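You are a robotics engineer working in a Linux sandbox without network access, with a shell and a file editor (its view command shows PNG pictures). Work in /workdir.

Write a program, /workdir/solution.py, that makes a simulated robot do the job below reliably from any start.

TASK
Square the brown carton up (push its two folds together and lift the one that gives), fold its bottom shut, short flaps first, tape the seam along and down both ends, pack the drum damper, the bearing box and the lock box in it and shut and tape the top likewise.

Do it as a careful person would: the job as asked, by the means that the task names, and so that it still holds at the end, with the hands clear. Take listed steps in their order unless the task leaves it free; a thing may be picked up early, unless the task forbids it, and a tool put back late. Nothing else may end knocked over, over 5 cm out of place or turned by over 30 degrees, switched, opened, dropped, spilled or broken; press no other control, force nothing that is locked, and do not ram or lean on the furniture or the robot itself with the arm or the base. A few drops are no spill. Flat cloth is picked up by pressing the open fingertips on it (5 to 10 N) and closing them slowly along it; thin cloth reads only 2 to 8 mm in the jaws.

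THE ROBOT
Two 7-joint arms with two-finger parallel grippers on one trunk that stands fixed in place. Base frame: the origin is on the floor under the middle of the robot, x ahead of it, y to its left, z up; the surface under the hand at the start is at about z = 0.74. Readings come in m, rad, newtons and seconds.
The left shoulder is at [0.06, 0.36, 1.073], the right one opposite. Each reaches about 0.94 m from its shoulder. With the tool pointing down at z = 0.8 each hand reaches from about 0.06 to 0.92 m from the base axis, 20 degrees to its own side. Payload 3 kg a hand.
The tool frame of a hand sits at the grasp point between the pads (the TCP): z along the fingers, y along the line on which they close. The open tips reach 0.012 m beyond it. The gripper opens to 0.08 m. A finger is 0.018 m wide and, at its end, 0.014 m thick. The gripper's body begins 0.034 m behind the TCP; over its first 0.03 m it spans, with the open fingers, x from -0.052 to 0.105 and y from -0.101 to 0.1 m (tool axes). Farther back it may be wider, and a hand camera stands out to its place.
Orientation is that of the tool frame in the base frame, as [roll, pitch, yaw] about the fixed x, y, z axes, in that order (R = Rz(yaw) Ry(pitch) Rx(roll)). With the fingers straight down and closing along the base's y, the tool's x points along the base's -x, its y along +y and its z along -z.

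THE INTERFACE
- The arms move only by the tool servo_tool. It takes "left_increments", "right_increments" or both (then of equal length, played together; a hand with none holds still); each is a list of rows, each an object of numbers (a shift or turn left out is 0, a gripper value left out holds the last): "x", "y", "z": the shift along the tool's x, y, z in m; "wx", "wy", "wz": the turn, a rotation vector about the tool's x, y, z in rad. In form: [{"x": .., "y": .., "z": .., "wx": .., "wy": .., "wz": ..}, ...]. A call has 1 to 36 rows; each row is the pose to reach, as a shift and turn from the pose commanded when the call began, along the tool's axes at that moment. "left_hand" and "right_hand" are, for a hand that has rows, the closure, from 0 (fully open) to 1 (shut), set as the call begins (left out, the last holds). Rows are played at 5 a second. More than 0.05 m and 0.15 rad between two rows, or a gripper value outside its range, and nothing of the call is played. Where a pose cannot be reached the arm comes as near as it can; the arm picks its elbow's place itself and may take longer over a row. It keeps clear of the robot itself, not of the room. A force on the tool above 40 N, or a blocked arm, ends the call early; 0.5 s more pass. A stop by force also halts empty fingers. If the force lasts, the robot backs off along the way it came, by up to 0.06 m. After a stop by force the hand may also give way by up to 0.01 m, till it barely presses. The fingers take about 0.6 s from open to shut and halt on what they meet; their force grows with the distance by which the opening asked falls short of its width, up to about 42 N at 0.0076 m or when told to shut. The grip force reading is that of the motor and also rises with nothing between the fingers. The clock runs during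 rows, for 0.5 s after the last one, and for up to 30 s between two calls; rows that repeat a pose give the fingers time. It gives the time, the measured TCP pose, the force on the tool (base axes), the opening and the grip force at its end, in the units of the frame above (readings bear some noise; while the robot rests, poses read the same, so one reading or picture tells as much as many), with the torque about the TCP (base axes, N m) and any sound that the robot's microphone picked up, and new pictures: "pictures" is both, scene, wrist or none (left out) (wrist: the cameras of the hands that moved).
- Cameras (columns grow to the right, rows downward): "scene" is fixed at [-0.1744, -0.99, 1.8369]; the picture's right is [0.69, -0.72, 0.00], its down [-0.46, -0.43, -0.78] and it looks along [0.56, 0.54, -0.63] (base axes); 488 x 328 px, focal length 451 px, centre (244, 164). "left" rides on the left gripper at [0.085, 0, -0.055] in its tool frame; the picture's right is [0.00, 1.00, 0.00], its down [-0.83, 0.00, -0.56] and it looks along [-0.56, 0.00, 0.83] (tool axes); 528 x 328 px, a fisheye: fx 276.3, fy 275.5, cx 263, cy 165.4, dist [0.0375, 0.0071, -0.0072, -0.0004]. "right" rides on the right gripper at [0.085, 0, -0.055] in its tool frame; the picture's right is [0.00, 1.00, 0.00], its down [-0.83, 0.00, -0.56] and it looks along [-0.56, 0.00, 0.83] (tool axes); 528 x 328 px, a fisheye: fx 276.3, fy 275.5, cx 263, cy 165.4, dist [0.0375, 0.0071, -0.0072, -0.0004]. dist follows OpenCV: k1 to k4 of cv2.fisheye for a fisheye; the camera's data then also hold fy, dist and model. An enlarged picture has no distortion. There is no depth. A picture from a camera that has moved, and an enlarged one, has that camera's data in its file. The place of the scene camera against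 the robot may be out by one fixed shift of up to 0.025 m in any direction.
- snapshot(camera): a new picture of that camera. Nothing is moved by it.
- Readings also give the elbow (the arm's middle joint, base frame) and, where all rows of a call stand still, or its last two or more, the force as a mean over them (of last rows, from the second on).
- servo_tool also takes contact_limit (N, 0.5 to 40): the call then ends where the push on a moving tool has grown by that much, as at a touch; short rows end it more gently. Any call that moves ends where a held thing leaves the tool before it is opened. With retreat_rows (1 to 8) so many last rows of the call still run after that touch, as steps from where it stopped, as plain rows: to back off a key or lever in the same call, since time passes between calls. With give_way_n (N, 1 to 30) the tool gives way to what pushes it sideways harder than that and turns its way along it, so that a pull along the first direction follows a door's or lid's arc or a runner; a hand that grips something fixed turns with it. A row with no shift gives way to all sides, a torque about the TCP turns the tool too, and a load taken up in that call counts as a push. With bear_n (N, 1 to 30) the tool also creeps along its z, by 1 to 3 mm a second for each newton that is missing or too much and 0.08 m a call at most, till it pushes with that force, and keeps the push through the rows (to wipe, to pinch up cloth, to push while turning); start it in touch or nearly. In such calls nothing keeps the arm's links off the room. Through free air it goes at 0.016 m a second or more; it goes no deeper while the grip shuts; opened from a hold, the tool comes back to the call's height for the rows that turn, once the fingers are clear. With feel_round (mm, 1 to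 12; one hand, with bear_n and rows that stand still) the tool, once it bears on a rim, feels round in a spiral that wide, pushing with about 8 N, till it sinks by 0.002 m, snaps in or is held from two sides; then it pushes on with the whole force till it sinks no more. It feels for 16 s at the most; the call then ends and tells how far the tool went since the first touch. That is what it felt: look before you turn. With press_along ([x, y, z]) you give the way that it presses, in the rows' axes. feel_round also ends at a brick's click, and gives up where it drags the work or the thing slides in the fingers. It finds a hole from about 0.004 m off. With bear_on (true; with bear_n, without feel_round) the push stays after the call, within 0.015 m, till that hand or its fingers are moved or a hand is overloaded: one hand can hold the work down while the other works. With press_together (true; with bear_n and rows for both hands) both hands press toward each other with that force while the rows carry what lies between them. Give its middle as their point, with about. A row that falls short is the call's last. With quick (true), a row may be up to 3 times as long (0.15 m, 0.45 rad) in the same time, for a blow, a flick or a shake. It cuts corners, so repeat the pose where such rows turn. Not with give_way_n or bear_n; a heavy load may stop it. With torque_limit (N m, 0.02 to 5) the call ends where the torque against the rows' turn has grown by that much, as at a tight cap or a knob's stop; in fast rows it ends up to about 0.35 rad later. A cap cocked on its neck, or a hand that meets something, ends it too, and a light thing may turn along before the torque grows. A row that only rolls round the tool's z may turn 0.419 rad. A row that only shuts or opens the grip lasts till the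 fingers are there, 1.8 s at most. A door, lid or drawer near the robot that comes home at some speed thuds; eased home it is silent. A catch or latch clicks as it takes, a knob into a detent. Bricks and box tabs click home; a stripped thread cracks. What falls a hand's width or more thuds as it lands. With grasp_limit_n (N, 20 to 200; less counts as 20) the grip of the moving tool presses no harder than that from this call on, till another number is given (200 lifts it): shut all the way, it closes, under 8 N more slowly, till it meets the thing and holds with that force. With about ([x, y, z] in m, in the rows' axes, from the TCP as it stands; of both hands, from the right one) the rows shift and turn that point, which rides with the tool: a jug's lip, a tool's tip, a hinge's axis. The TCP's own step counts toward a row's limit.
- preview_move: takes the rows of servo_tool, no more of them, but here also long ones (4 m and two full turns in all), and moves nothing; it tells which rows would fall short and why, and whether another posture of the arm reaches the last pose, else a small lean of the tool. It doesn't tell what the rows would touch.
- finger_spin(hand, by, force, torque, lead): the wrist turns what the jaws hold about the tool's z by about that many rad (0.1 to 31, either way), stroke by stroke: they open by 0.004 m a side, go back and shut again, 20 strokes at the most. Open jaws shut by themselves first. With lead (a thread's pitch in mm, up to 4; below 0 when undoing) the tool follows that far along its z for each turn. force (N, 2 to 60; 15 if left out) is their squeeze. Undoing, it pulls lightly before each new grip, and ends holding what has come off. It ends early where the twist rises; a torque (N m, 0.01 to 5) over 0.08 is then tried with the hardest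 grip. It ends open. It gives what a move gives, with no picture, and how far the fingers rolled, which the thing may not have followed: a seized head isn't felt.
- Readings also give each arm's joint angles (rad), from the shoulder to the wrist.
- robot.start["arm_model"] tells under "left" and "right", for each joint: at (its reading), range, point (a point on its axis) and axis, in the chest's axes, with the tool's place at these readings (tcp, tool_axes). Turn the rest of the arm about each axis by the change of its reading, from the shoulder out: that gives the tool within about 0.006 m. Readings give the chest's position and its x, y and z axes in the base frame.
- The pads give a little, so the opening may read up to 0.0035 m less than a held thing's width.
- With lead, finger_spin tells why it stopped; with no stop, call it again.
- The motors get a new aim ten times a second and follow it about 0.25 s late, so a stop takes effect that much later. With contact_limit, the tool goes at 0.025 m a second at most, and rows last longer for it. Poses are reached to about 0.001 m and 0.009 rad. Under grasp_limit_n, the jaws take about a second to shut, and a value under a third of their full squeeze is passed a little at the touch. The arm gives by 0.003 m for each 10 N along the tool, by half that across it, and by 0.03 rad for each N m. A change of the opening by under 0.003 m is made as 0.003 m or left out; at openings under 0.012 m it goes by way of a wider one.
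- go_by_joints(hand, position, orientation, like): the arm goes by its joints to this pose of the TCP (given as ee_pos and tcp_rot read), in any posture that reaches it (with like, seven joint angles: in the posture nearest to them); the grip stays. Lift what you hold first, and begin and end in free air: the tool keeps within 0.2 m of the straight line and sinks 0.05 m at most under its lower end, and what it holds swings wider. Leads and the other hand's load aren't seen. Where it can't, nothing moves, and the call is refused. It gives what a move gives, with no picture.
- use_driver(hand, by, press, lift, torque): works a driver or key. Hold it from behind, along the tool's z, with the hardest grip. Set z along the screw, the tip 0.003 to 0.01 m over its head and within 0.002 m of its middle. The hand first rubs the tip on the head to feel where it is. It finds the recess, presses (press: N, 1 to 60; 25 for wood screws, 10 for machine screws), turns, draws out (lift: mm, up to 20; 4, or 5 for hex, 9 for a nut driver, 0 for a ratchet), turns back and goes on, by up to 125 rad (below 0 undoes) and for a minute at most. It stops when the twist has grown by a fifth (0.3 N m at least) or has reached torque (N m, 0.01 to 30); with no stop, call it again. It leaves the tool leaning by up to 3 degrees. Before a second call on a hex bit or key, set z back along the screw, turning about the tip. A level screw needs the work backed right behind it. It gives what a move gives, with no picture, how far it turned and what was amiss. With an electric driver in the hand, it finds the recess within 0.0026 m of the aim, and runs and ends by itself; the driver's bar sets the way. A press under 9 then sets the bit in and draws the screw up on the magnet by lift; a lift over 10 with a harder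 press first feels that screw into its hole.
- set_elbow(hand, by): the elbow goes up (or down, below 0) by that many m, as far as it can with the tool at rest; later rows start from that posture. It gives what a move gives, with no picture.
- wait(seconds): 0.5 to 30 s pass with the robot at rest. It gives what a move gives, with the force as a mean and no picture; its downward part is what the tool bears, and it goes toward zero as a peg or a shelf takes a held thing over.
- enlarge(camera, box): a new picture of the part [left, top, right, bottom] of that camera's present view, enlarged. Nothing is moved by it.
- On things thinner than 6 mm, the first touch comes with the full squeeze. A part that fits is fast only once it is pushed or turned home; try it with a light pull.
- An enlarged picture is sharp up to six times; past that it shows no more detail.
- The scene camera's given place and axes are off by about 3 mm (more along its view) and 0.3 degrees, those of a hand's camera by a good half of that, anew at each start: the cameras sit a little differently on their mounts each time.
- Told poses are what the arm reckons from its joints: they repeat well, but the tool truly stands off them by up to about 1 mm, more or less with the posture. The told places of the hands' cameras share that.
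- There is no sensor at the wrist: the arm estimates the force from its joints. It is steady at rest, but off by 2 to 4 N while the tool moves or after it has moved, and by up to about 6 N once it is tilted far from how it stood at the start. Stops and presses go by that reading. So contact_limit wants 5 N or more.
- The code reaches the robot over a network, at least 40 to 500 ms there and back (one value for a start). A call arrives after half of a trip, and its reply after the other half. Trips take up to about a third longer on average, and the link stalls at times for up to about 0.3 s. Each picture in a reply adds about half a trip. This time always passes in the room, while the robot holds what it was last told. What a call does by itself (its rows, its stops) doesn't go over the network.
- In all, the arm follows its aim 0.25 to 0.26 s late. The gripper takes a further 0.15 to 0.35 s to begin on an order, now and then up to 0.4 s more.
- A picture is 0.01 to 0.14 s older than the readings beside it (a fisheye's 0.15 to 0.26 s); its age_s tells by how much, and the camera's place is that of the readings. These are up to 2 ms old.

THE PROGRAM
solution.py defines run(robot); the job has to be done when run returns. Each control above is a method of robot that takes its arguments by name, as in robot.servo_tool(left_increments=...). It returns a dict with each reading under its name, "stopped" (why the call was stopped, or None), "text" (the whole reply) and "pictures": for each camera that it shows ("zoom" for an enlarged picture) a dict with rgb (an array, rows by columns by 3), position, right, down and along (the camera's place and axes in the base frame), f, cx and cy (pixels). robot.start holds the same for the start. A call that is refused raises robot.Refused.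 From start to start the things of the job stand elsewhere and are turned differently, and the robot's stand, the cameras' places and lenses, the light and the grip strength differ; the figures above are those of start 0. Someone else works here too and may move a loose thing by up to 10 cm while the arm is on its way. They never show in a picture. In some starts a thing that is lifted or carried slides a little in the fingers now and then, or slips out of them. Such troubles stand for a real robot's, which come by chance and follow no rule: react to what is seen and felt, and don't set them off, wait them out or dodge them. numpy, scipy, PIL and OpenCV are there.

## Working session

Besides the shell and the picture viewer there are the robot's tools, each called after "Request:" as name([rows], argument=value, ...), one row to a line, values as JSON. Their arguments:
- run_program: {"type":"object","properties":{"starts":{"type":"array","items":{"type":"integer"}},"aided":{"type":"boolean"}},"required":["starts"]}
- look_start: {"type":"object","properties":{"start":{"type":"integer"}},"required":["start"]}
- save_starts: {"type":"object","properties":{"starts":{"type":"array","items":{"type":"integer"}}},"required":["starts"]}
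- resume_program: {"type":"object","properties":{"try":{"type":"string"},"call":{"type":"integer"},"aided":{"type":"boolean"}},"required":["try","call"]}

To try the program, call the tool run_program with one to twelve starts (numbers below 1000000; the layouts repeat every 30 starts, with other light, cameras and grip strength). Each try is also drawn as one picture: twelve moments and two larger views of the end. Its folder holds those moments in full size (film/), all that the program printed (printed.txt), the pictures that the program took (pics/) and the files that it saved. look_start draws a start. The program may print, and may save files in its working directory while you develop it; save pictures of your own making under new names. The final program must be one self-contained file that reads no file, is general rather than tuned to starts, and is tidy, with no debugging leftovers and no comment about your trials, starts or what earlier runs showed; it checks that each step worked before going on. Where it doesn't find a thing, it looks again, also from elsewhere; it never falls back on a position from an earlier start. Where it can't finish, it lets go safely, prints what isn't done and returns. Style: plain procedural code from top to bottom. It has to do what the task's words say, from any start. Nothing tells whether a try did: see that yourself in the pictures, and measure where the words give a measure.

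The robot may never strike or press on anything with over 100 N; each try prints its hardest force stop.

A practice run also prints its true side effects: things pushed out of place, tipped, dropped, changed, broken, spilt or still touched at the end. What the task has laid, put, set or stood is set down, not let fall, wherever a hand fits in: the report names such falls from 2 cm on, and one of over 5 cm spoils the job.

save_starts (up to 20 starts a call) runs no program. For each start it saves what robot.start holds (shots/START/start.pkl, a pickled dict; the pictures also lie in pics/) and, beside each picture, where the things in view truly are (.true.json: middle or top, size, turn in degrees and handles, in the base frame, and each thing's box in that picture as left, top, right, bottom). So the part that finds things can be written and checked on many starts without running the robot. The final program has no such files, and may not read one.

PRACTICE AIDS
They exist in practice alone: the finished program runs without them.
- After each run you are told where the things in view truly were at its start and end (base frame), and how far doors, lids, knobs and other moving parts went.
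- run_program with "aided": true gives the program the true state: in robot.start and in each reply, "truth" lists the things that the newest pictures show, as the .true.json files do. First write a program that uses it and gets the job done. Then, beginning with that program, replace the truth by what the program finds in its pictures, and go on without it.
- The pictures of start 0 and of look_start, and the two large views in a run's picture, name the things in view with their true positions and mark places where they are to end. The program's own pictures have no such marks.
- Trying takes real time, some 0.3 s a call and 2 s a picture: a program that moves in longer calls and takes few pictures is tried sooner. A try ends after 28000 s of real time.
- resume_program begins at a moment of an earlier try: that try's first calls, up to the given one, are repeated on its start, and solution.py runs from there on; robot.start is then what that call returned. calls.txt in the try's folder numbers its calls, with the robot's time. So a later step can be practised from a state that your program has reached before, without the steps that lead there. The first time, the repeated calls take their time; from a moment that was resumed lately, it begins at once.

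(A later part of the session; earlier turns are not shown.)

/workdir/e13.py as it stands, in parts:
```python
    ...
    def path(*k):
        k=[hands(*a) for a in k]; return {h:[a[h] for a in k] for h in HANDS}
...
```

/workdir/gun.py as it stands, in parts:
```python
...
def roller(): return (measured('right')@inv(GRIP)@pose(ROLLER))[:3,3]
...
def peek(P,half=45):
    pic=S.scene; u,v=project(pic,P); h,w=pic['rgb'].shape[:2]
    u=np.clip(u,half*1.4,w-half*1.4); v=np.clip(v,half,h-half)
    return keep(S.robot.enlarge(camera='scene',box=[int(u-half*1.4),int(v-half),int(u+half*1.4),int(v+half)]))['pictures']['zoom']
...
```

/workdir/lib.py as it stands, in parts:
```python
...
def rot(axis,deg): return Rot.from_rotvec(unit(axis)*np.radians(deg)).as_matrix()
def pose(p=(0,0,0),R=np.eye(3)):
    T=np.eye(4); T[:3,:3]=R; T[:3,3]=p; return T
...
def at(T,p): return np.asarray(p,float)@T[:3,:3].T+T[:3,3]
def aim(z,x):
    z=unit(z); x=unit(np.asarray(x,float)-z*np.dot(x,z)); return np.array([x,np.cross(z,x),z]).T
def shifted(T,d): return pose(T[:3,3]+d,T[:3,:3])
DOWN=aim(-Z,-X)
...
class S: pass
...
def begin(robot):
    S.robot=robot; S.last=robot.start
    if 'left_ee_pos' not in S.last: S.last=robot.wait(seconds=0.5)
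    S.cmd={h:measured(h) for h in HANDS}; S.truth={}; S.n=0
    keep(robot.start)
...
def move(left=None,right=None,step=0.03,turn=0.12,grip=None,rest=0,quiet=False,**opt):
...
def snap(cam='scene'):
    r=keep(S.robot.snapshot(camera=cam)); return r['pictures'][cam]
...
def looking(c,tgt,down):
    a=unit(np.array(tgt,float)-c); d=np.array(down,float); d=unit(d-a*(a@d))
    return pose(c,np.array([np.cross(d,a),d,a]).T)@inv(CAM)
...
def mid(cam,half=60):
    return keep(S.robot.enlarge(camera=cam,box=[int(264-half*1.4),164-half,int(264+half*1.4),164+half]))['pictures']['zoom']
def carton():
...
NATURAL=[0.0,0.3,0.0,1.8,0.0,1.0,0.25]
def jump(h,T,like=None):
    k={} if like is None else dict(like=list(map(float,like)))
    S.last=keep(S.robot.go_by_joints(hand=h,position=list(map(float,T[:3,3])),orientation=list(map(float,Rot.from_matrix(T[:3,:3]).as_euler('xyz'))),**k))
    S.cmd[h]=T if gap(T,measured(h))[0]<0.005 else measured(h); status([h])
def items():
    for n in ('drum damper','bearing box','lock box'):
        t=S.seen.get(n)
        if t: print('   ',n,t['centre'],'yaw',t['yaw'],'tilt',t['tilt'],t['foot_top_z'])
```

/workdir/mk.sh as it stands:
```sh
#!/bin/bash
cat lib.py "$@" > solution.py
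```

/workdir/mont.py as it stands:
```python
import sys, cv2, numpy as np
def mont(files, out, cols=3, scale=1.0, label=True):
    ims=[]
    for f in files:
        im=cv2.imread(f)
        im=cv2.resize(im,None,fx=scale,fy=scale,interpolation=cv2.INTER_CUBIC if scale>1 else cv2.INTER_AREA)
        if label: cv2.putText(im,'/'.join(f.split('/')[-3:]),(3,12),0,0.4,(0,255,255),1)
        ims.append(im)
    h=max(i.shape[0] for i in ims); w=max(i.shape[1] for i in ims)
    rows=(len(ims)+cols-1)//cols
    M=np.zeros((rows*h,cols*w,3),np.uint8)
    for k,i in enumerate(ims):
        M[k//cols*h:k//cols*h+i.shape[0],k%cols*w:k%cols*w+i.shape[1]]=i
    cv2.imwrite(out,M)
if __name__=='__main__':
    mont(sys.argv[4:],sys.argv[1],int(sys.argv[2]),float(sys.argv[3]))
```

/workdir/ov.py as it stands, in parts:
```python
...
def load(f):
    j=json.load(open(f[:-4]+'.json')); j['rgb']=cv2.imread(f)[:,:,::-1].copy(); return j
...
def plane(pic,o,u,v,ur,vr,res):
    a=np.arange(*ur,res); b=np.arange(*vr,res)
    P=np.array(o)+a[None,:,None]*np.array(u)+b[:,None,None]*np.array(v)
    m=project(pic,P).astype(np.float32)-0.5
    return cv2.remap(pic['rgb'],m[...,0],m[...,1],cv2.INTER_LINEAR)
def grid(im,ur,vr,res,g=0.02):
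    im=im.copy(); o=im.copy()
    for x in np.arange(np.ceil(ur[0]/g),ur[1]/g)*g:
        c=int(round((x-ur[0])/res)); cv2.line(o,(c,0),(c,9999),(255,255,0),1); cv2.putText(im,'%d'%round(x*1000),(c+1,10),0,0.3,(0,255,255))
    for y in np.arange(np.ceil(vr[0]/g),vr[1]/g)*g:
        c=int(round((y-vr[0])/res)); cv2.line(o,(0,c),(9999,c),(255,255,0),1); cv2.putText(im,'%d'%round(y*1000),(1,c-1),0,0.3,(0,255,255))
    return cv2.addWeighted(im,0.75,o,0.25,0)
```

```bash
cd /workdir; ls runs/035_start3/pics | grep png | tr '\n' ' '; cat > e19.py <<'E'
def run(robot):
    begin(robot); S.scene=snap(); C=carton()
    F=pose([*C[:2,3],0.8465],rot(Z,np.degrees(np.arctan2(-C[1,0],-C[0,0]))))
    jump('left',looking(at(F,[-0.27,0.03,0.08]),at(F,[-0.11,0,-0.05]),-Z)); mid('left',70)
    jump('left',pose([0.65,0.15,1.0],DOWN),NATURAL)
    move(left=[pose([0.80,0.0,0.92],DOWN),pose([0.80,0.0,0.80],DOWN),pose([0.80,-0.06,0.80],DOWN)],grip={'left':1},step=0.02,quiet=True)
    move(left=[pose([0.78,0.03,0.80],DOWN),pose([0.74,0.03,0.92],DOWN)],pictures='scene',quiet=True); carton()
    for k in range(3):
        C=carton(); F=pose([*C[:2,3],0.8465],rot(Z,np.degrees(np.arctan2(-C[1,0],-C[0,0]))))
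        a,b=at(F,[0.09,0.11,-0.03]),at(F,[0.085,0.02,-0.03])
        move(left=[pose(a+[0,0,0.1],DOWN),pose(a,DOWN),pose(b,DOWN),pose(a,DOWN),pose(a+[0,0,0.1],DOWN)],step=0.02,quiet=True,pictures='scene')
    move(left=pose([0.6,0.25,1.05],DOWN),right=shifted(S.cmd['right'],[-0.05,-0.25,0.1]),quiet=True); snap(); C=carton()
    peek(at(C,[-0.108,0,0]),25)
E
./mk.sh gun.py e19.py
```

```text
290_left.png 291_scene.png 293_zoom.png 
```

Request:
resume_program(try="034_start3", call=221, aided=true)

```text
start 3: the program ran to its end; ended at 738 s after 12 calls; force stops 0; side effects: wj gun is still touched; wj bearing box was dropped, not set down; wj lock box was dropped, not set down; drum damper was let fall 4 cm into its place; bearing box was let fall 6 cm into its place; lock box was let fall 6 cm into its place; picture: runs/036_start3/film.png
truly, at the start (base frame, m): brown carton middle [0.672, -0.145, 0.742], turned -85.0 degrees; drum damper middle [0.797, 0.063, 0.753], turned 2.0 degrees; brown carton inside top [0.627, -0.149, 0.818], turned -85.0 degrees; bearing box middle [0.716, 0.176, 0.752], turned -51.0 degrees; lock box middle [0.905, 0.147, 0.759], turned -16.0 degrees; brown carton back bottom flap middle [0.597, -0.302, 0.751], turned to 0.0 degrees (shut 90.0, open 0.0); brown carton right bottom flap middle [0.604, -0.332, 0.744], turned to -0.0 degrees (shut 90.0, open 0.0); brown carton front bottom flap middle [0.583, -0.153, 0.742], turned to 0.0 degrees (shut 90.0, open 0.0); brown carton back wall middle [0.686, -0.294, 0.751], turned to 178.0 degrees (shut 90.0, open 0.0); brown carton left bottom flap middle [0.584, -0.123, 0.748], turned to 0.0 degrees (shut 90.0, open 0.0); brown carton right wall middle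 [0.689, -0.324, 0.744], turned to 2.0 degrees (shut 90.0, open 0.0); brown carton left wall middle [0.669, -0.115, 0.748], turned to 2.0 degrees (shut 90.0, open 0.0); brown carton back top flap middle [0.774, -0.285, 0.751], turned to 0.0 degrees (shut 90.0, open 0.0); brown carton right top flap middle [0.773, -0.316, 0.744], turned to -0.0 degrees (shut 90.0, open 0.0); brown carton left top flap middle [0.754, -0.107, 0.748], turned to 0.0 degrees (shut 90.0, open 0.0); brown carton front top flap middle [0.76, -0.136, 0.742], turned to 0.0 degrees (shut 90.0, open 0.0)
truly, at the end (base frame, m): brown carton middle [0.681, -0.046, 0.792], turned -8.0 degrees; red tape gun middle [0.399, -0.556, 1.133], turned -2.0 degrees; brown carton front top flap middle [0.676, -0.084, 0.843], turned to 90.0 degrees (shut 90.0, open 0.0); brown carton left top flap middle [0.605, -0.111, 0.839], turned to 89.7 degrees (shut 90.0, open 0.0); brown carton left wall middle [0.567, -0.107, 0.792], turned to 87.6 degrees (shut 90.0, open 0.0)
truly, parts that move: brown carton back bottom flap turns from 90 (shut) to 0 (open) degrees: 0 at the start, 0 to 0 on the way, 0 at the end; brown carton right bottom flap turns from 90 (shut) to 0 (open) degrees: -0 at the start, -0 to -0 on the way, -0 at the end; brown carton front bottom flap turns from 90 (shut) to 0 (open) degrees: 0 at the start, 0 to 90 on the way, 90 at the end; brown carton back wall turns from 90 (shut) to 0 (open) degrees: 178 at the start, 92.4 to 178 on the way, 92.4 at the end; brown carton left bottom flap turns from 90 (shut) to 0 (open) degrees: 0 at the start, 0 to 89.7 on the way, 89.7 at the end; brown carton right wall turns from 90 (shut) to 0 (open) degrees: 2 at the start, 2 to 87.6 on the way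, 87.6 at the end; brown carton left wall turns from 90 (shut) to 0 (open) degrees: 2 at the start, 2 to 87.6 on the way, 87.6 at the end; brown carton back top flap turns from 90 (shut) to 0 (open) degrees: 0 at the start, 0 to 89.9 on the way, 89.9 at the end
   C [0.675, -0.113, 0.7922] x [-0.999, 0.035, 0.002] z [0.002, -0.001, 1.0] err 0.0022 bt=90 bw=92 fb=90 ft=90 lt=90 lw=88 rt=90 rw=88
t714.6 l [0.4529, -0.0847, 0.8377] F[0.8, -0.7, -2.1] w0.0644  
t719.4 l [0.6502, 0.15, 0.9998] F[-0.6, -1.3, -4.0] w0.0644  
  resync left 0.1463 0.002
   C [0.6743, -0.1128, 0.7922] x [-0.999, 0.033, 0.003] z [0.003, -0.003, 1.0] err 0.0022 bt=90 bw=92 fb=90 ft=90 lb=90 lt=90 lw=88 rt=90 rw=88
   C [0.6743, -0.1128, 0.7922] x [-0.999, 0.033, 0.003] z [0.003, -0.003, 1.0] err 0.0022 bt=90 bw=92 fb=90 ft=90 lb=90 lt=90 lw=88 rt=90 rw=88
  resync left 0.1023 0.006
   C [0.6728, -0.1223, 0.7922] x [-0.991, 0.131, 0.003] z [0.003, -0.003, 1.0] err 0.0022 bt=90 bw=92 fb=90 ft=90 lb=90 lt=90 lw=88 rt=90 rw=88
  resync left 0.0509 0.004
   C [0.6728, -0.1223, 0.7922] x [-0.991, 0.131, 0.003] z [0.003, -0.003, 1.0] err 0.0022 bt=90 bw=92 fb=90 ft=90 lb=90 lt=90 lw=88 rt=90 rw=88
  resync left 0.0257 0.011
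   C [0.6722, -0.1213, 0.7922] x [-0.992, 0.129, -0.002] z [-0.002, -0.001, 1.0] err 0.0010 ft=90 lt=90 lw=88
```

```bash
cd /workdir; python3 mont.py v/a.png 1 1.2 runs/035_start3/pics/293_zoom.png
```

```text
(no output)
```

View /workdir/v/a.png

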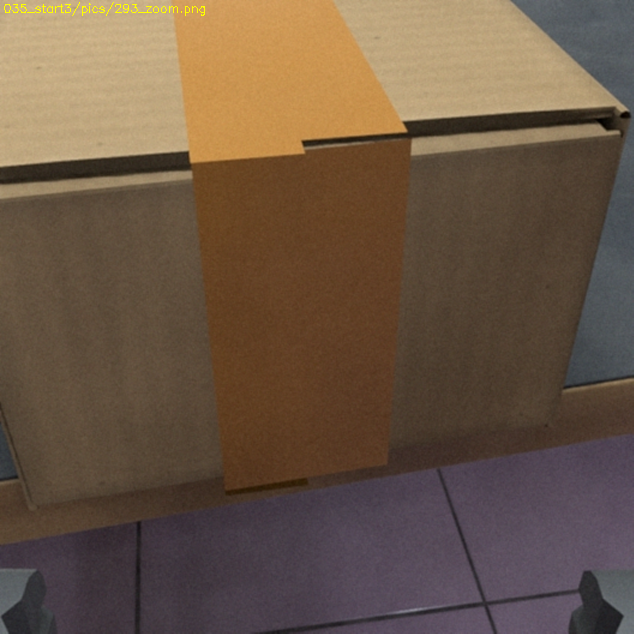

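```bash
cd /workdir
ls runs | tr '\n' ' '; sed -n '/^def run/,$p' runs/009_start*/solution.py | head -40; cut -c1-150 runs/009_start*/printed.txt | head -50; echo; cut -c1-170 runs/011_start3/printed.txt | head -30
```

```text
002_start6 003_start6 004_start9 005_start9 006_start5 007_start5 008_start3 009_start3 010_start3 011_start3 012_start3 013_start3 014_start3 015_start3 016_start3 017_start3 018_start3 019_start3 020_start3 021_start3 022_start3 023_start3 024_start3 025_start3 026_start3 027_start3 028_start3 029_start3 030_start3 031_start0 031_start1 031_start10 031_start11 031_start12 031_start2 031_start4 031_start5 031_start6 031_start7 031_start8 031_start9 032_start3 033_start3 034_start3 035_start3 036_start3 def run(robot):
    begin(robot)
    c=S.truth['brown carton']; yaw=c['yaw']+90
    F=pose([*c['centre'][:2],0.74],rot(Z,yaw))@pose([0,0.105,0])  # origin at fold A
    def PL(y,z,tilt=9): return F@pose([0,y,z],rot(X,-tilt)@rot(Z,-90)@DOWN)@pose([0.008,0,-0.012])
    def PR(y,z,tilt=12): return F@pose([0,y,z],rot(X,tilt)@rot(Z,-90)@DOWN)@pose([-0.008,0,-0.012])
    move(left=PL(0.02,0.15),right=PR(-0.38,0.15),grip={'left':0.5,'right':0.5},quiet=True)
    move(left=PL(0.01,0.02),right=PR(-0.37,0.025),step=0.02,quiet=True)
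    for zl in (0.0025,0.004,0.0055):
      for zr in (0.0055,0.007,0.0085,0.010,0.0115):
        move(left=[PL(0.005,0.008),PL(0.005,zl)],right=[PR(-0.365,0.015),PR(-0.365,zr)],step=0.006,rest=2,quiet=True)
        move(left=PL(-0.005,zl),right=PR(-0.355,zr),step=0.004,rest=1,quiet=True)
        a=(inv(F)@measured('left')@pose([-0.008,0,0.012]))[:3,3]; b=(inv(F)@measured('right')@pose([0.008,0,0.012]))[:3,3]
        f=force('left')[1]
        move(left=PL(-0.005,zl),right=PR(-0.354,zr+0.02),step=0.005,rest=1,quiet=True,pictures='scene')
        print('%.1f %.1f real %.1f %.1f F %.0f %.0f'%(zl*1e3,zr*1e3,a[2]*1e3,b[2]*1e3,f,force('left')[1]),S.seen.get('brown carton left wall',{}).get('now'))
        move(left=[PL(-0.005,zl),PL(0.005,zl)],right=[PR(-0.355,zr),PR(-0.365,zr)],step=0.006,quiet=True)
2.5 5.5 real 2.9 5.9 F 10 10 2.0
2.5 7.0 real 2.9 7.4 F 9 9 2.0
2.5 8.5 real 3.0 9.1 F 11 11 2.2
2.5 10.0 real 3.1 9.9 F -1 0 2.0
2.5 11.5 real 3.0 12.3 F 2 0 2.0
4.0 5.5 real 3.8 6.3 F 6 7 2.0
4.0 7.0 real 4.0 8.3 F 8 8 2.1
4.0 8.5 real 4.1 9.2 F 8 8 2.1
4.0 10.0 real 3.9 10.5 F 8 9 2.1
4.0 11.5 real 3.6 12.3 F 9 9 2.1
5.5 5.5 real 5.8 6.5 F 10 10 2.0
5.5 7.0 real 4.5 8.1 F 8 8 2.1
5.5 8.5 real 5.3 9.2 F 8 8 2.0
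5.5 10.0 real 5.6 10.9 F 8 8 2.1
5.5 11.5 real 6.0 11.9 F 8 8 2.1

t11.4 l [0.6659, -0.0321, 0.7545] F[-4.0, 22.4, 2.5] w0.04 r [0.6954, -0.4078, 0.7827] F[1.7, -22.8, 1.7] w0.04  
10    back_wall=169 left_wall=11 | in [[0.63, -0.15, 0.818], -85.0] [[0.675, -0.147, 0.742], -85.0, 0]
t13.3 l [0.6655, -0.0341, 0.7546] F[-0.2, 13.8, -0.8] w0.04 r [0.6956, -0.4054, 0.8032] F[3.0, -13.9, 2.4] w0.04  
18    back_wall=161 left_wall=19 | in [[0.63, -0.153, 0.818], -85.0] [[0.675, -0.149, 0.742], -85.0, 0]
t15.4 l [0.6644, -0.0388, 0.7544] F[1.2, 7.2, -2.3] w0.04 r [0.6951, -0.4006, 0.8256] F[2.5, -8.1, 1.1] w0.04  
28    back_wall=152 left_wall=28 | in [[0.63, -0.158, 0.818], -85.0] [[0.674, -0.154, 0.742], -85.0, 0]
t17.4 l [0.6642, -0.0462, 0.7539] F[0.6, 2.1, -3.5] w0.04 r [0.6938, -0.3921, 0.8509] F[3.2, -5.5, 1.7] w0.04  
40    back_wall=140 left_wall=40 | in [[0.63, -0.167, 0.819], -85.0] [[0.674, -0.163, 0.742], -85.0, 0]
t19.5 l [0.6655, -0.0596, 0.7545] F[1.0, 2.5, -4.0] w0.04 r [0.6927, -0.3782, 0.8766] F[2.3, -4.3, 1.9] w0.04  
55    back_wall=124 left_wall=56 | in [[0.631, -0.183, 0.82], -85.0] [[0.676, -0.178, 0.743], -85.0, 1]
t21.5 l [0.6667, -0.0727, 0.7549] F[0.3, 0.6, -3.1] w0.04 r [0.6914, -0.3645, 0.892] F[2.2, -0.4, 1.9] w0.04 stopped in row 5 (left hand): the force on the tool passed it
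70    back_wall=111 left_wall=69 | in [[0.633, -0.197, 0.821], -85.0] [[0.677, -0.192, 0.744], -85.0, 1]
t23.1 l [0.6668, -0.075, 0.7549] F[0.6, 0.2, -4.3] w0.04 r [0.6917, -0.3603, 0.8945] F[2.5, -3.0, 0.2] w0.04 stopped in row 3 (left hand): the force on the tool passed it
80    back_wall=109 left_wall=71 right_wall=71 | in [[0.633, -0.2, 0.821], -85.0] [[0.678, -0.194, 0.744], -85.0, 1]
t25.2 l [0.6674, -0.0837, 0.7554] F[-0.1, 3.0, -4.3] w0.04 r [0.6892, -0.3364, 0.9033] F[1.2, -4.6, 2.9] w0.04  
90    back_wall=90 left_wall=90 right_wall=90 | in [[0.635, -0.223, 0.82], -85.0] [[0.68, -0.218, 0.743], -85.0, 1]
t26.7 r [0.6895, -0.3365, 0.9031] F[-0.2, -4.5, 8.4] w0.04  
t30.0 l [0.6168, 0.115, 0.9555] F[3.5, -2.4, -3.6] w0.04  
    back_wall=90 left_wall=90 right_wall=90 | in [[0.636, -0.223, 0.818], -85.0] [[0.68, -0.218, 0.742], -85.0, 0]
t32.3 r [0.6871, -0.309, 0.901] F[-1.3, -2.0, 10.0] w0.04  
100    back_wall=80 left_wall=100 right_wall=100 | in [[0.636, -0.223, 0.819], -84.0] [[0.68, -0.218, 0.742], -84.0, 0]
t34.3 r [0.6851, -0.2834, 0.8938] F[0.8, -0.5, 8.9] w0.04  
110    back_wall=69 left_wall=111 right_wall=111 | in [[0.636, -0.223, 0.818], -84.0] [[0.68, -0.218, 0.742], -84.0, 0]
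t36.4 r [0.6824, -0.262, 0.8784] F[2.5, -2.3, 2.6] w0.04  
120    back_wall=60 left_wall=120 right_wall=120 | in [[0.635, -0.219, 0.818], -85.0] [[0.679, -0.215, 0.742], -85.0, 0]
t38.5 r [0.6812, -0.2412, 0.8643] F[1.2, -1.6, 1.7] w0.04  
130    back_wall=50 left_wall=130 right_wall=130 | in [[0.635, -0.216, 0.818], -85.0] [[0.68, -0.212, 0.742], -85.0, 0]
t40.6 r [0.6812, -0.227, 0.854] F[1.4, -6.7, 17.3] w0.0402  
140    back_wall=45 left_wall=135 right_wall=135 | in [[0.636, -0.211, 0.818], -85.0] [[0.681, -0.207, 0.742], -85.0, 0]
t42.5 r [0.6838, -0.2215, 0.8523] F[4.1, 1.2, 1.9] w0.04 stopped in row 4 (right hand): the force on the tool passed its limit at 48 N (the readings are from after the st
```

```bash
cd /workdir; sed -n '/^def run/,$p' runs/010_start*/solution.py | tail -12 | cut -c1-220; cut -c1-150 runs/010_start*/printed.txt | head -30; python3 - <<'E'
import json,glob
for s in range(20):
    t=json.load(open(glob.glob(f'/workdir/shots/{s}/**/*scene*.true.json',recursive=True)[0]))
    t=t.get('things',t) if isinstance(t,dict) else t
    d={a['name']:a for a in t}
    import os
    f=f'/workdir/runs/031_start{s}/truth.json'
    if os.path.exists(f):
        u=json.load(open(f)); d.update(u if isinstance(u,dict) else {a['name']:a for a in u})
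    print(s,*['%s %.2f %.2f %4.0f |'%(n.split()[0][:3],*d[n]['centre'][:2],d[n]['yaw']) if n in d else '-' for n in ('brown carton','drum damper','bearing box','lock box','red tape gun')])
E
```

```text
        move(left=[PL(0.005,0.008),PL(0.005,zl)],right=[PR(-0.365,0.015),PR(-0.365,zr)],step=0.006,rest=2,quiet=True)
        move(left=PL(-0.005,zl),right=PR(-0.355,zr),step=0.004,rest=1,quiet=True)
        a=(inv(F)@measured('left')@pose([-0.008,0,0.012]))[:3,3]; b=(inv(F)@measured('right')@pose([0.008,0,0.012]))[:3,3]
        print('%.1f %.1f real %.1f %.1f'%(zl*1e3,zr*1e3,a[2]*1e3,b[2]*1e3),end=': ')
        move(left=PL(-0.005,zl),right=PR(-0.355,zr+0.02),step=0.005,quiet=True)
        for pre in (0.007,0.009,0.011,0.013,0.015,0.017):
            move(left=PL(-pre,zl),right=PR(-0.36+pre,zr+0.02),step=0.005,rest=1,quiet=True,pictures='scene')
            th=S.seen.get('brown carton left wall',{}).get('now')
            print('F%.0f'%force('left')[1],th,end=' | ')
            if th and th>5: break
        print()
        move(left=[PL(-0.005,zl),PL(-0.005,zl),PL(0.005,zl)],right=[PR(-0.355,zr+0.02),PR(-0.355,zr),PR(-0.365,zr)],step=0.006,quiet=True)
3.5 8.5 real 3.7 8.8: F13 2.0 | F16 10.0 | 
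5.0 6.5 real 4.7 7.3: F11 2.0 | F15 2.0 | F18 2.0 | F22 2.0 | F26 2.0 | F30 2.0 | 
3.0 6.5 real 3.0 8.0: F12 2.0 | F16 2.0 | F19 10.2 | 
5.0 10.0 real 4.8 11.1: F11 2.1 | F14 10.2 | 
3.0 4.0 real 3.0 4.8: F12 2.0 | F14 2.0 | F19 2.0 | F22 2.0 | F25 4.7 | F29 10.9 | 
0 bro 0.75 -0.13 -108 | dru 0.66 0.07   12 | bea 0.70 0.17  -73 | loc 0.86 0.17    8 | -
1 bro 0.74 -0.18 -121 | dru 0.71 0.01   -8 | bea 0.69 0.20  -69 | loc 0.84 0.21  -35 | red 0.75 -0.52   -8 |
2 bro 0.67 -0.13  -80 | dru 0.71 0.03    2 | bea 0.66 0.21  -69 | loc 0.84 0.12   -9 | -
3 bro 0.67 -0.14  -85 | dru 0.80 0.06    2 | bea 0.72 0.18  -51 | loc 0.91 0.15  -16 | -
4 bro 0.69 -0.17 -105 | dru 0.75 0.04  -24 | bea 0.67 0.17 -118 | loc 0.83 0.21  -10 | red 0.79 -0.53   -2 |
5 bro 0.70 -0.16  -85 | dru 0.73 0.02  -15 | bea 0.59 0.16 -100 | loc 0.72 0.25   17 | red 0.77 -0.51   25 |
6 bro 0.69 -0.17  -63 | dru 0.76 0.06  -41 | bea 0.61 0.15  -84 | loc 0.79 0.18  -11 | red 0.76 -0.50    6 |
7 bro 0.70 -0.17 -110 | dru 0.71 0.07  -24 | bea 0.62 0.18  -77 | loc 0.80 0.16   -8 | -
8 bro 0.71 -0.17  -88 | dru 0.74 0.04   -4 | bea 0.60 0.17  -49 | loc 0.72 0.19  -20 | -
9 bro 0.71 -0.13  -93 | dru 0.78 0.05    9 | bea 0.63 0.18  -91 | loc 0.73 0.24  -10 | -
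10 bro 0.72 -0.10 -112 | dru 0.74 0.06   -6 | bea 0.60 0.10  -89 | loc 0.69 0.23  -33 | red 0.73 -0.56   17 |
11 bro 0.72 -0.16 -111 | dru 0.79 0.02   -6 | bea 0.70 0.19  -74 | loc 0.86 0.11  -16 | -
12 bro 0.73 -0.17  -83 | dru 0.67 0.03    7 | bea 0.63 0.16  -90 | loc 0.90 0.09  -24 | -
13 bro 0.74 -0.11  -96 | dru 0.64 0.06   -1 | bea 0.62 0.18  -97 | loc 0.76 0.22    8 | -
14 bro 0.68 -0.14  -78 | dru 0.72 0.01   -2 | bea 0.66 0.20  -57 | loc 0.82 0.19  -10 | -
15 - dru 0.67 0.04    9 | bea 0.61 0.21 -109 | loc 0.72 0.21    1 | red 0.77 -0.58   17 |
16 bro 0.65 -0.09  -76 | dru 0.75 0.08   11 | bea 0.65 0.20  -95 | loc 0.75 0.23  -30 | -
17 bro 0.72 -0.17  -78 | dru 0.75 0.09   17 | bea 0.71 0.20  -97 | loc 0.89 0.18   -8 | -
18 bro 0.71 -0.17  -97 | dru 0.75 0.07  -37 | bea 0.60 0.06 -100 | loc 0.75 0.21  -23 | -
19 bro 0.65 -0.23  -64 | dru 0.67 -0.07    6 | bea 0.66 0.09  -50 | loc 0.87 -0.05   -1 | -
```

```bash
cd /workdir; python3 - <<'E'
from ov import *
ims=[]
for s in (0,5,9,12):
    d=f'runs/031_start{s}/'
    t=json.load(open(d+'truth.json')); t=t if isinstance(t,dict) else {a['name']:a for a in t}
    pic=load(d+'pics/001_left.png')
    row=[]
    for n,w in (('drum damper',0.11),('bearing box',0.05),('lock box',0.07)):
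        a=t[n]; R=rot(Z,a['yaw']); o=np.array(a['centre']); 
        if n!='drum damper': o[2]=a['foot_top_z'][1]
        row.append(grid(plane(pic,o,R[:,0],-R[:,1],(-w,w),(-0.045,0.045),0.0005),(-w,w),(-0.045,0.045),0.0005))
    ims.append(np.hstack(row))
cv2.imwrite('v/a.png',np.vstack(ims)[:,:,::-1])
print(t['drum damper'])
E
python3 mont.py v/b.png 3 0.8 runs/031_start{0,6,10}/pics/001_left.png runs/031_start{0,6,10}/pics/001_right.png
```

```text
{'name': 'drum damper', 'centre': [0.674, 0.031, 0.753], 'size': [0.166, 0.026, 0.027], 'yaw': 7.0, 'tilt': 0, 'foot_top_z': [0.74, 0.767]}
```

View /workdir/v/a.png

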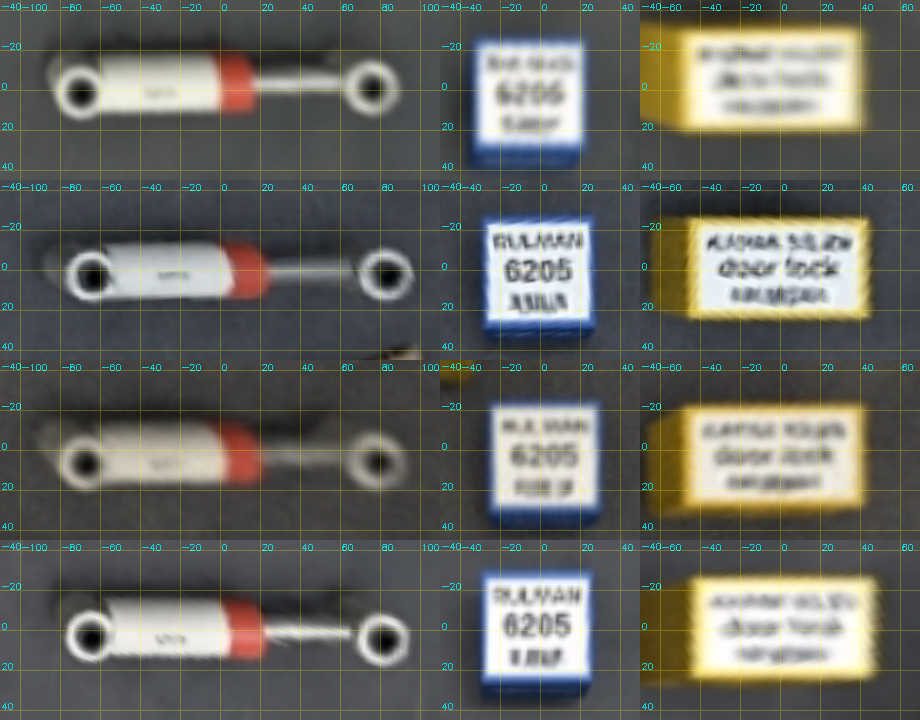

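View /workdir/v/b.png

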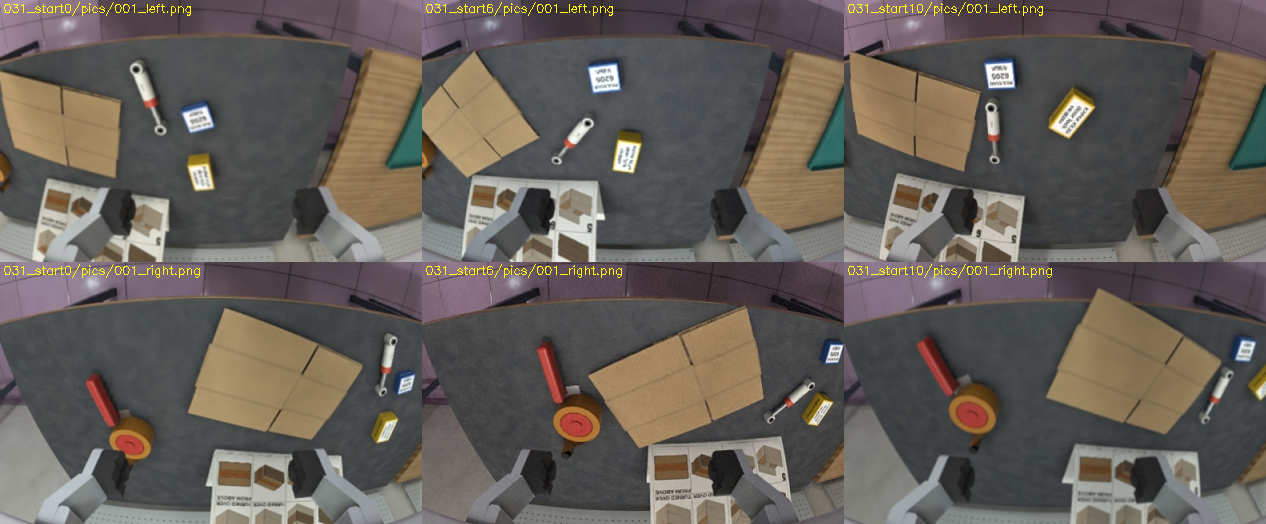

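```bash
cd /workdir; python3 - <<'E'
from ov import *
ims=[]
for s in (0,1,2,4,5,6,7,8,9,10,11,12):
    d=f'runs/031_start{s}/'
    if not glob.glob(d+'pics/001_left.png'): continue
    L=load(d+'pics/001_left.png'); R=load(d+'pics/001_right.png')
    a=plane(L,[0,0,0.74],-Y,-X,(-0.65,0.08),(-1.05,-0.45),0.004); b=plane(R,[0,0,0.74],-Y,-X,(0.08,0.75),(-1.05,-0.45),0.004)
    im=np.hstack([a,b]); 
    for x in np.arange(0.5,1.01,0.1): cv2.line(im,(0,int((1.05-x)/0.004)),(6,int((1.05-x)/0.004)),(255,255,0)); cv2.line(im,(178,int((1.05-x)/0.004)),(186,int((1.05-x)/0.004)),(255,255,0))
    for y in np.arange(-0.6,0.61,0.2): cv2.line(im,(int((0.65-y)/0.004),144),(int((0.65-y)/0.004),150),(255,255,0))
    cv2.putText(im,str(s),(10,12),0,0.45,(0,255,255)); ims.append(im)
    col=plane(R,[0,0,0.74],X,Y,(0.45,1.05),(-0.15,-0.14),0.002).mean(0)
    white=np.where(col.min(1)>130)[0]; white=white[white>180]
    print(s,'foot',round(0.45+white[0]*0.002,3) if len(white) else None,end='; ')
while len(ims)%3: ims.append(ims[0]*0)
cv2.imwrite('v/a.png',np.vstack([np.hstack(ims[i:i+3]) for i in range(0,len(ims),3)])[:,:,::-1])
E
python3 mont.py v/b.png 2 1.0 shots/19/pics/*scene.png shots/16/pics/*scene.png
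```

```text
0 foot 0.966; 1 foot 1.0; 2 foot 0.99; 4 foot 0.9; 5 foot 1.028; 6 foot 0.914; 7 foot 0.914; 8 foot None; 9 foot 1.028; 10 foot 0.956; 11 foot None; 12 foot 0.906; 
```

View /workdir/v/a.png

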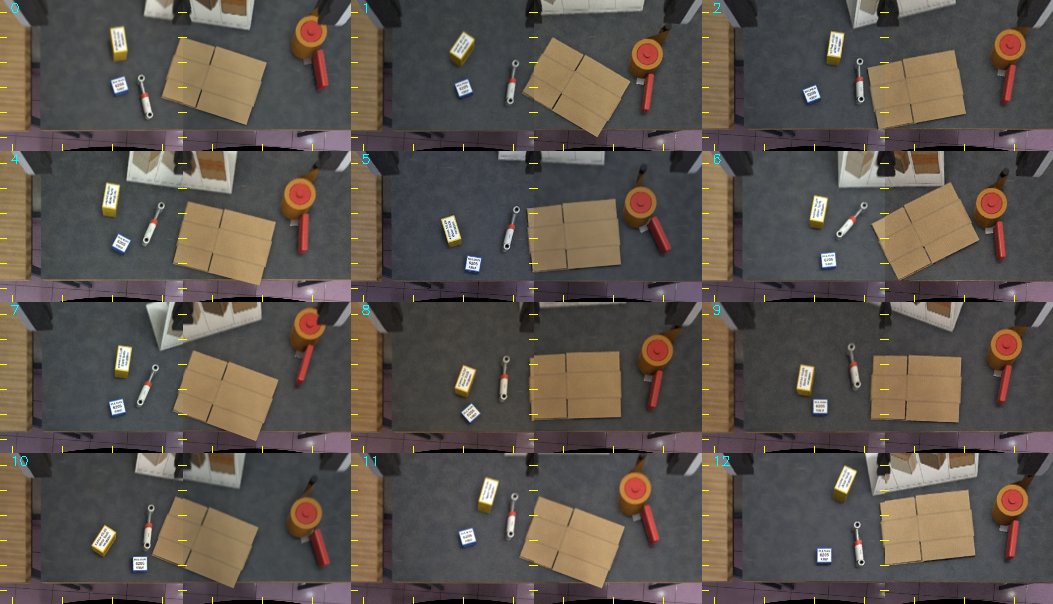

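View /workdir/v/b.png

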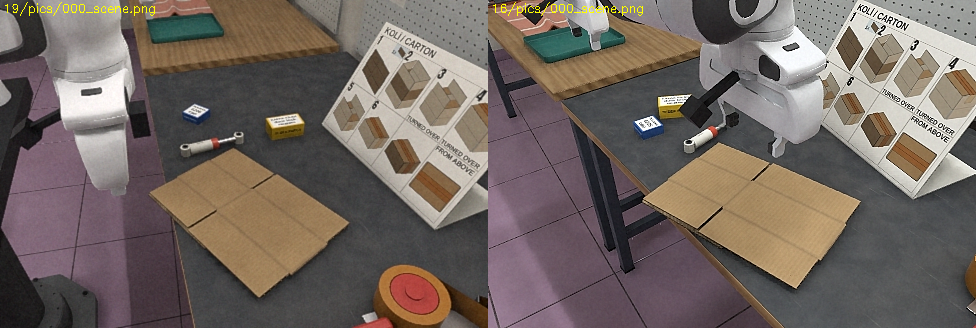

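```bash
cd /workdir
cat > p1_base.py <<'E'
"""Square up a flat carton, shut and tape its bottom, pack three parts, shut and tape its top.

Lengths are in m and angles in degrees. Poses are 4 x 4 matrices in the base frame.
"""
from types import SimpleNamespace

import cv2
import numpy as np
from scipy.spatial.transform import Rotation

X, Y, Z = np.eye(3)
HANDS = ("left", "right")
SIDE = {"left": 1, "right": -1}
TABLE = 0.74

# The carton: inner length and width, wall height, flap length, board thickness.
LENGTH, WIDTH, WALL, FLAP, BOARD = 0.21, 0.15, 0.101, 0.075, 0.0035

DAMPER, BEARING, LOCK = "drum damper", "bearing box", "lock box"
PARTS = {DAMPER: (0.166, 0.026, 0.027), BEARING: (0.056, 0.056, 0.024), LOCK: (0.09, 0.05, 0.038)}

# The tape gun's frame lies on the table under its middle, x toward its roller.
GUN_GRIP = np.array([-0.043, -0.017, 0.030])
GUN_ROLLER = np.array([0.141, -0.0505, 0.029])

S = SimpleNamespace()  # the robot, its last reply, the commanded poses and what has been seen


class NotDone(Exception):
    """A step could not be finished."""


def must(worked, trouble):
    if not worked:
        raise NotDone(trouble)


# ---------------------------------------------------------------- geometry

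def unit(v):
    return np.asarray(v, float) / np.linalg.norm(v)


def sin(angle):
    return np.sin(np.radians(angle))


def cos(angle):
    return np.cos(np.radians(angle))


def wrap(angle, period=360):
    return (angle + period / 2) % period - period / 2


def bearing_of(v):
    return np.degrees(np.arctan2(v[1], v[0]))


def rot(axis, angle):
    return Rotation.from_rotvec(unit(axis) * np.radians(angle)).as_matrix()


def pose(place=(0, 0, 0), axes=np.eye(3)):
    T = np.eye(4)
    T[:3, :3], T[:3, 3] = axes, place
    return T


def on_table(x, y, yaw=0):
    return pose([x, y, TABLE], rot(Z, yaw))


def inv(T):
    return pose(-T[:3, :3].T @ T[:3, 3], T[:3, :3].T)


def at(T, points):
    return np.asarray(points, float) @ T[:3, :3].T + T[:3, 3]


def shifted(T, shift):
    return pose(T[:3, 3] + shift, T[:3, :3])


def raised(T, height):
    return shifted(T, Z * height)


def turn_between(A, B):
    return Rotation.from_matrix(A[:3, :3].T @ B[:3, :3]).as_rotvec()


def apart(A, B):
    return np.linalg.norm(A[:3, 3] - B[:3, 3]), np.degrees(np.linalg.norm(turn_between(A, B)))


def blend(A, B, s):
    turn = Rotation.from_rotvec(s * turn_between(A, B)).as_matrix()
    return pose(A[:3, 3] + s * (B[:3, 3] - A[:3, 3]), A[:3, :3] @ turn)


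def corners(low, high):
    return np.array([(x, y, z) for x in (low[0], high[0]) for y in (low[1], high[1]) for z in (low[2], high[2])])


def downward(heading, tilt=0):
    """Tool axes with the fingers down, the camera toward heading and the wrist leaning away from it by tilt."""
    return rot(Z, heading) @ rot(Y, -tilt) @ np.diag([1.0, -1.0, -1.0])


def fingertip(place, axes, edge):
    """The tool pose that puts a fingertip edge at place: +1 is the camera's side, -1 the other."""
    return pose(place, axes) @ pose([-0.008 * edge, 0, -0.012])


def shoulder(hand):
    return np.array([0.06, 0.36 * SIDE[hand], 1.073])


def in_reach(hand, T):
    x, y, z = at(inv(T), shoulder(hand))
    return np.hypot(np.hypot(x, y) - 0.088, z + 0.21) < 0.695


def heading_of(hand, T):
    """The camera's heading, counted within the range that the wrist can roll through."""
    x, y = T[:3, 0], T[:3, 1]
    heading = bearing_of([x[0] - y[1], x[1] + y[0]])
    middle = 120 * SIDE[hand] + bearing_of(T[:3, 3] - shoulder(hand))
    return middle + wrap(heading - middle), abs(wrap(heading - middle)) < 150


# ---------------------------------------------------------------- moving

def reading(hand, name):
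    return np.array(S.reply[f"{hand}_{name}"])


def measured(hand):
    return pose(reading(hand, "ee_pos"), Rotation.from_euler("xyz", reading(hand, "tcp_rot")).as_matrix())


def jaws(hand):
    return float(reading(hand, "gripper_width"))


def heard(sound):
    return sound in S.sounds


def row_to(start, T):
    values = [*at(inv(start), T[:3, 3]), *turn_between(start, T)]
    return dict(zip(("x", "y", "z", "wx", "wy", "wz"), map(float, values)))


def move(left=None, right=None, step=0.04, turn=8.0, rest=0, opening=None, **options):
    """Take the hands through their poses together. Returns whether they went all the way."""
    opening = opening or {}
    ways = {hand: way if isinstance(way, list) else [way] for hand, way in zip(HANDS, (left, right)) if way is not None}
    for hand in opening:
        ways.setdefault(hand, [S.aim[hand]])
    legs = max(map(len, ways.values()))
    ways = {hand: [S.aim[hand]] + way + [way[-1]] * (legs - len(way)) for hand, way in ways.items()}
    rows = {hand: [] for hand in ways}
    for i in range(legs):
        count = max(1, int(np.ceil(max(np.max(np.divide(apart(way[i], way[i + 1]), (step, turn))) for way in ways.values()))))
        for hand, way in ways.items():
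            rows[hand] += [blend(way[i], way[i + 1], (k + 1) / count) for k in range(count)]
    rows = {hand: path + path[-1:] * rest for hand, path in rows.items()}
    options.update({f"{hand}_hand": float(np.clip(1 - width / 0.08, 0, 1)) for hand, width in opening.items()})
    S.sounds = ""
    for first in range(0, max(map(len, rows.values())), 36):
        part = {hand: path[first:first + 36] for hand, path in rows.items()}
        increments = {f"{hand}_increments": [row_to(S.aim[hand], T) for T in path] for hand, path in part.items()}
        S.reply = S.robot.servo_tool(**increments, **options)
        S.sounds += "".join(line for line in S.reply["text"].splitlines() if line.startswith("heard"))
        halted = bool(S.reply["stopped"])
        for hand, path in part.items():
            distance, angle = apart(path[-1], measured(hand))
            short = distance > 0.005 + 0.0006 * np.linalg.norm(reading(hand, "contact_force")) or angle > 5
            S.aim[hand] = measured(hand) if S.reply["stopped"] or short else path[-1]
            halted = halted or short
        if halted:
            return False
    return True


def go(left=None, right=None, **options):
    must(move(left, right, **options), f"a hand was held up ({S.reply['stopped'] or 'it fell short'})")


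def set_jaws(hand, width):
    move(opening={hand: width}, rest=4)
    return jaws(hand)


def way_to(hand, T, start=None):
    """Poses on a straight line to T that roll the wrist round the side where it has room."""
    start = S.aim[hand] if start is None else start
    first, last = heading_of(hand, start)[0], heading_of(hand, T)[0]
    A, B = start @ pose(axes=rot(Z, first)), T @ pose(axes=rot(Z, last))
    return [blend(A, B, s) @ pose(axes=rot(Z, -first - s * (last - first))) for s in np.linspace(0, 1, 7)[1:]]


def travel(left=None, right=None, **options):
    go(**{hand: way_to(hand, T) for hand, T in zip(HANDS, (left, right)) if T is not None}, **options)


def lift_to(height, hands=HANDS):
    """Draw the hands straight up, if they are lower."""
    ways = {hand: raised(S.aim[hand], height - S.aim[hand][2, 3]) for hand in hands if S.aim[hand][2, 3] < height - 0.005}
    if ways:
        move(**ways)


def raise_elbows(hands=HANDS):
    """Bring the arms back to their plain posture, in which all joints have room."""
    for hand in hands:
        if abs(reading(hand, "joint angles")[2]) > 0.3:
            S.reply = S.robot.set_elbow(hand=hand, by=0.3)


E
python3 - <<'E'
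import pickle
s=pickle.load(open('/workdir/shots/0/start.pkl','rb'))
print([k for k in s if k not in ('pictures','arm_model')]); print({k:(v if k!='rgb' else v.shape) for k,v in s['pictures']['left'].items()})
for i in range(20):
    s=pickle.load(open(f'/workdir/shots/{i}/start.pkl','rb')); print(i,[round(v,2) for v in s['left_ee_pos']+s['right_ee_pos']],round(s['left_tcp_rot'][2],1),round(s['right_tcp_rot'][2],1),[round(v,3) for v in s['chest position']] if 'chest position' in s else '',end=' | ')
E
```

```text
['stopped', 'text', 'time', 'left_ee_pos', 'left_tcp_rot', 'left_contact_force', 'left_wrist_torque', 'left_gripper_width', 'left_gripper_force', 'left_joint angles', 'left_elbow', 'right_ee_pos', 'right_tcp_rot', 'right_contact_force', 'right_wrist_torque', 'right_gripper_width', 'right_gripper_force', 'right_joint angles', 'right_elbow', 'chest position', 'chest axes']
{'position': array([0.5787, 0.2   , 1.0985]), 'right': array([ 6.0e-04,  1.0e+00, -1.4e-03]), 'down': array([8.275e-01, 4.000e-04, 5.614e-01]), 'along': array([ 0.5614, -0.0015, -0.8275]), 'f': 276.3, 'cx': 263.0, 'cy': 165.4, 'fy': 275.5, 'dist': array([ 0.0375,  0.0071, -0.0072, -0.0004]), 'model': 'fisheye', 'age_s': 0.211, 'rgb': (328, 528, 3)}
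0 [0.66, 0.2, 1.04, 0.56, -0.27, 1.08] 3.1 3.1 [-0.0, 0.0, 1.073] | 1 [0.61, 0.27, 0.98, 0.56, -0.24, 1.0] 3.1 3.1 [0.0, 0.0, 1.073] | 2 [0.38, 0.63, 0.99, 0.57, -0.3, 0.99] 3.1 -3.1 [-0.0, 0.0, 1.073] | 3 [0.62, 0.17, 1.02, 0.49, -0.3, 1.02] 3.1 -3.1 [0.0, -0.0, 1.073] | 4 [0.63, 0.2, 1.01, 0.64, -0.26, 1.0] 3.1 3.1 [-0.0, 0.0, 1.073] | 5 [0.64, 0.17, 1.03, 0.48, -0.27, 1.03] -3.1 3.1 [0.0, -0.0, 1.073] | 6 [0.56, 0.15, 1.06, 0.59, -0.35, 1.06] -3.1 3.1 [0.0, 0.0, 1.073] | 7 [0.52, 0.17, 1.08, 0.5, -0.23, 1.06] 3.1 3.1 [-0.0, 0.0, 1.073] | 8 [0.48, 0.21, 1.05, 0.56, -0.25, 1.0] 3.1 3.1 [0.0, -0.0, 1.073] | 9 [0.57, 0.2, 1.01, 0.56, -0.22, 1.06] 3.1 3.1 [-0.0, 0.0, 1.073] | 10 [0.59, 0.27, 1.02, 0.5, -0.17, 1.04] 3.1 3.1 [-0.0, -0.0, 1.073] | 11 [0.58, 0.18, 1.05, 0.58, -0.28, 1.0] 3.1 3.1 [0.0, -0.0, 1.073] | 12 [0.52, 0.14, 1.0, 0.47, -0.28, 1.0] 3.1 3.1 [-0.0, 0.0, 1.073] | 13 [0.56, 0.21, 1.03, 0.65, -0.25, 1.06] 3.1 3.1 [0.0, 0.0, 1.073] | 14 [0.57, 0.16, 1.02, 0.46, -0.24, 1.01] -3.1 3.1 [-0.0, -0.0, 1.073] | 15 [0.53, 0.2, 1.04, 0.64, -0.24, 1.02] 3.1 3.1 [0.0, -0.0, 1.073] | 16 [0.57, 0.27, 0.98, 0.59, -0.25, 1.0] 3.1 -3.1 [0.0, -0.0, 1.073] | 17 [0.56, 0.17, 1.07, 0.51, -0.22, 1.06] 3.1 3.1 [-0.0, 0.0, 1.073] | 18 [0.56, 0.23, 1.02, 0.51, -0.26, 1.01] -3.1 -3.1 [0.0, 0.0, 1.073] | 19 [0.57, 0.14, 1.04, 0.47, -0.42, 1.01] 3.1 3.1 [-0.0, -0.0, 1.073] | 
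```

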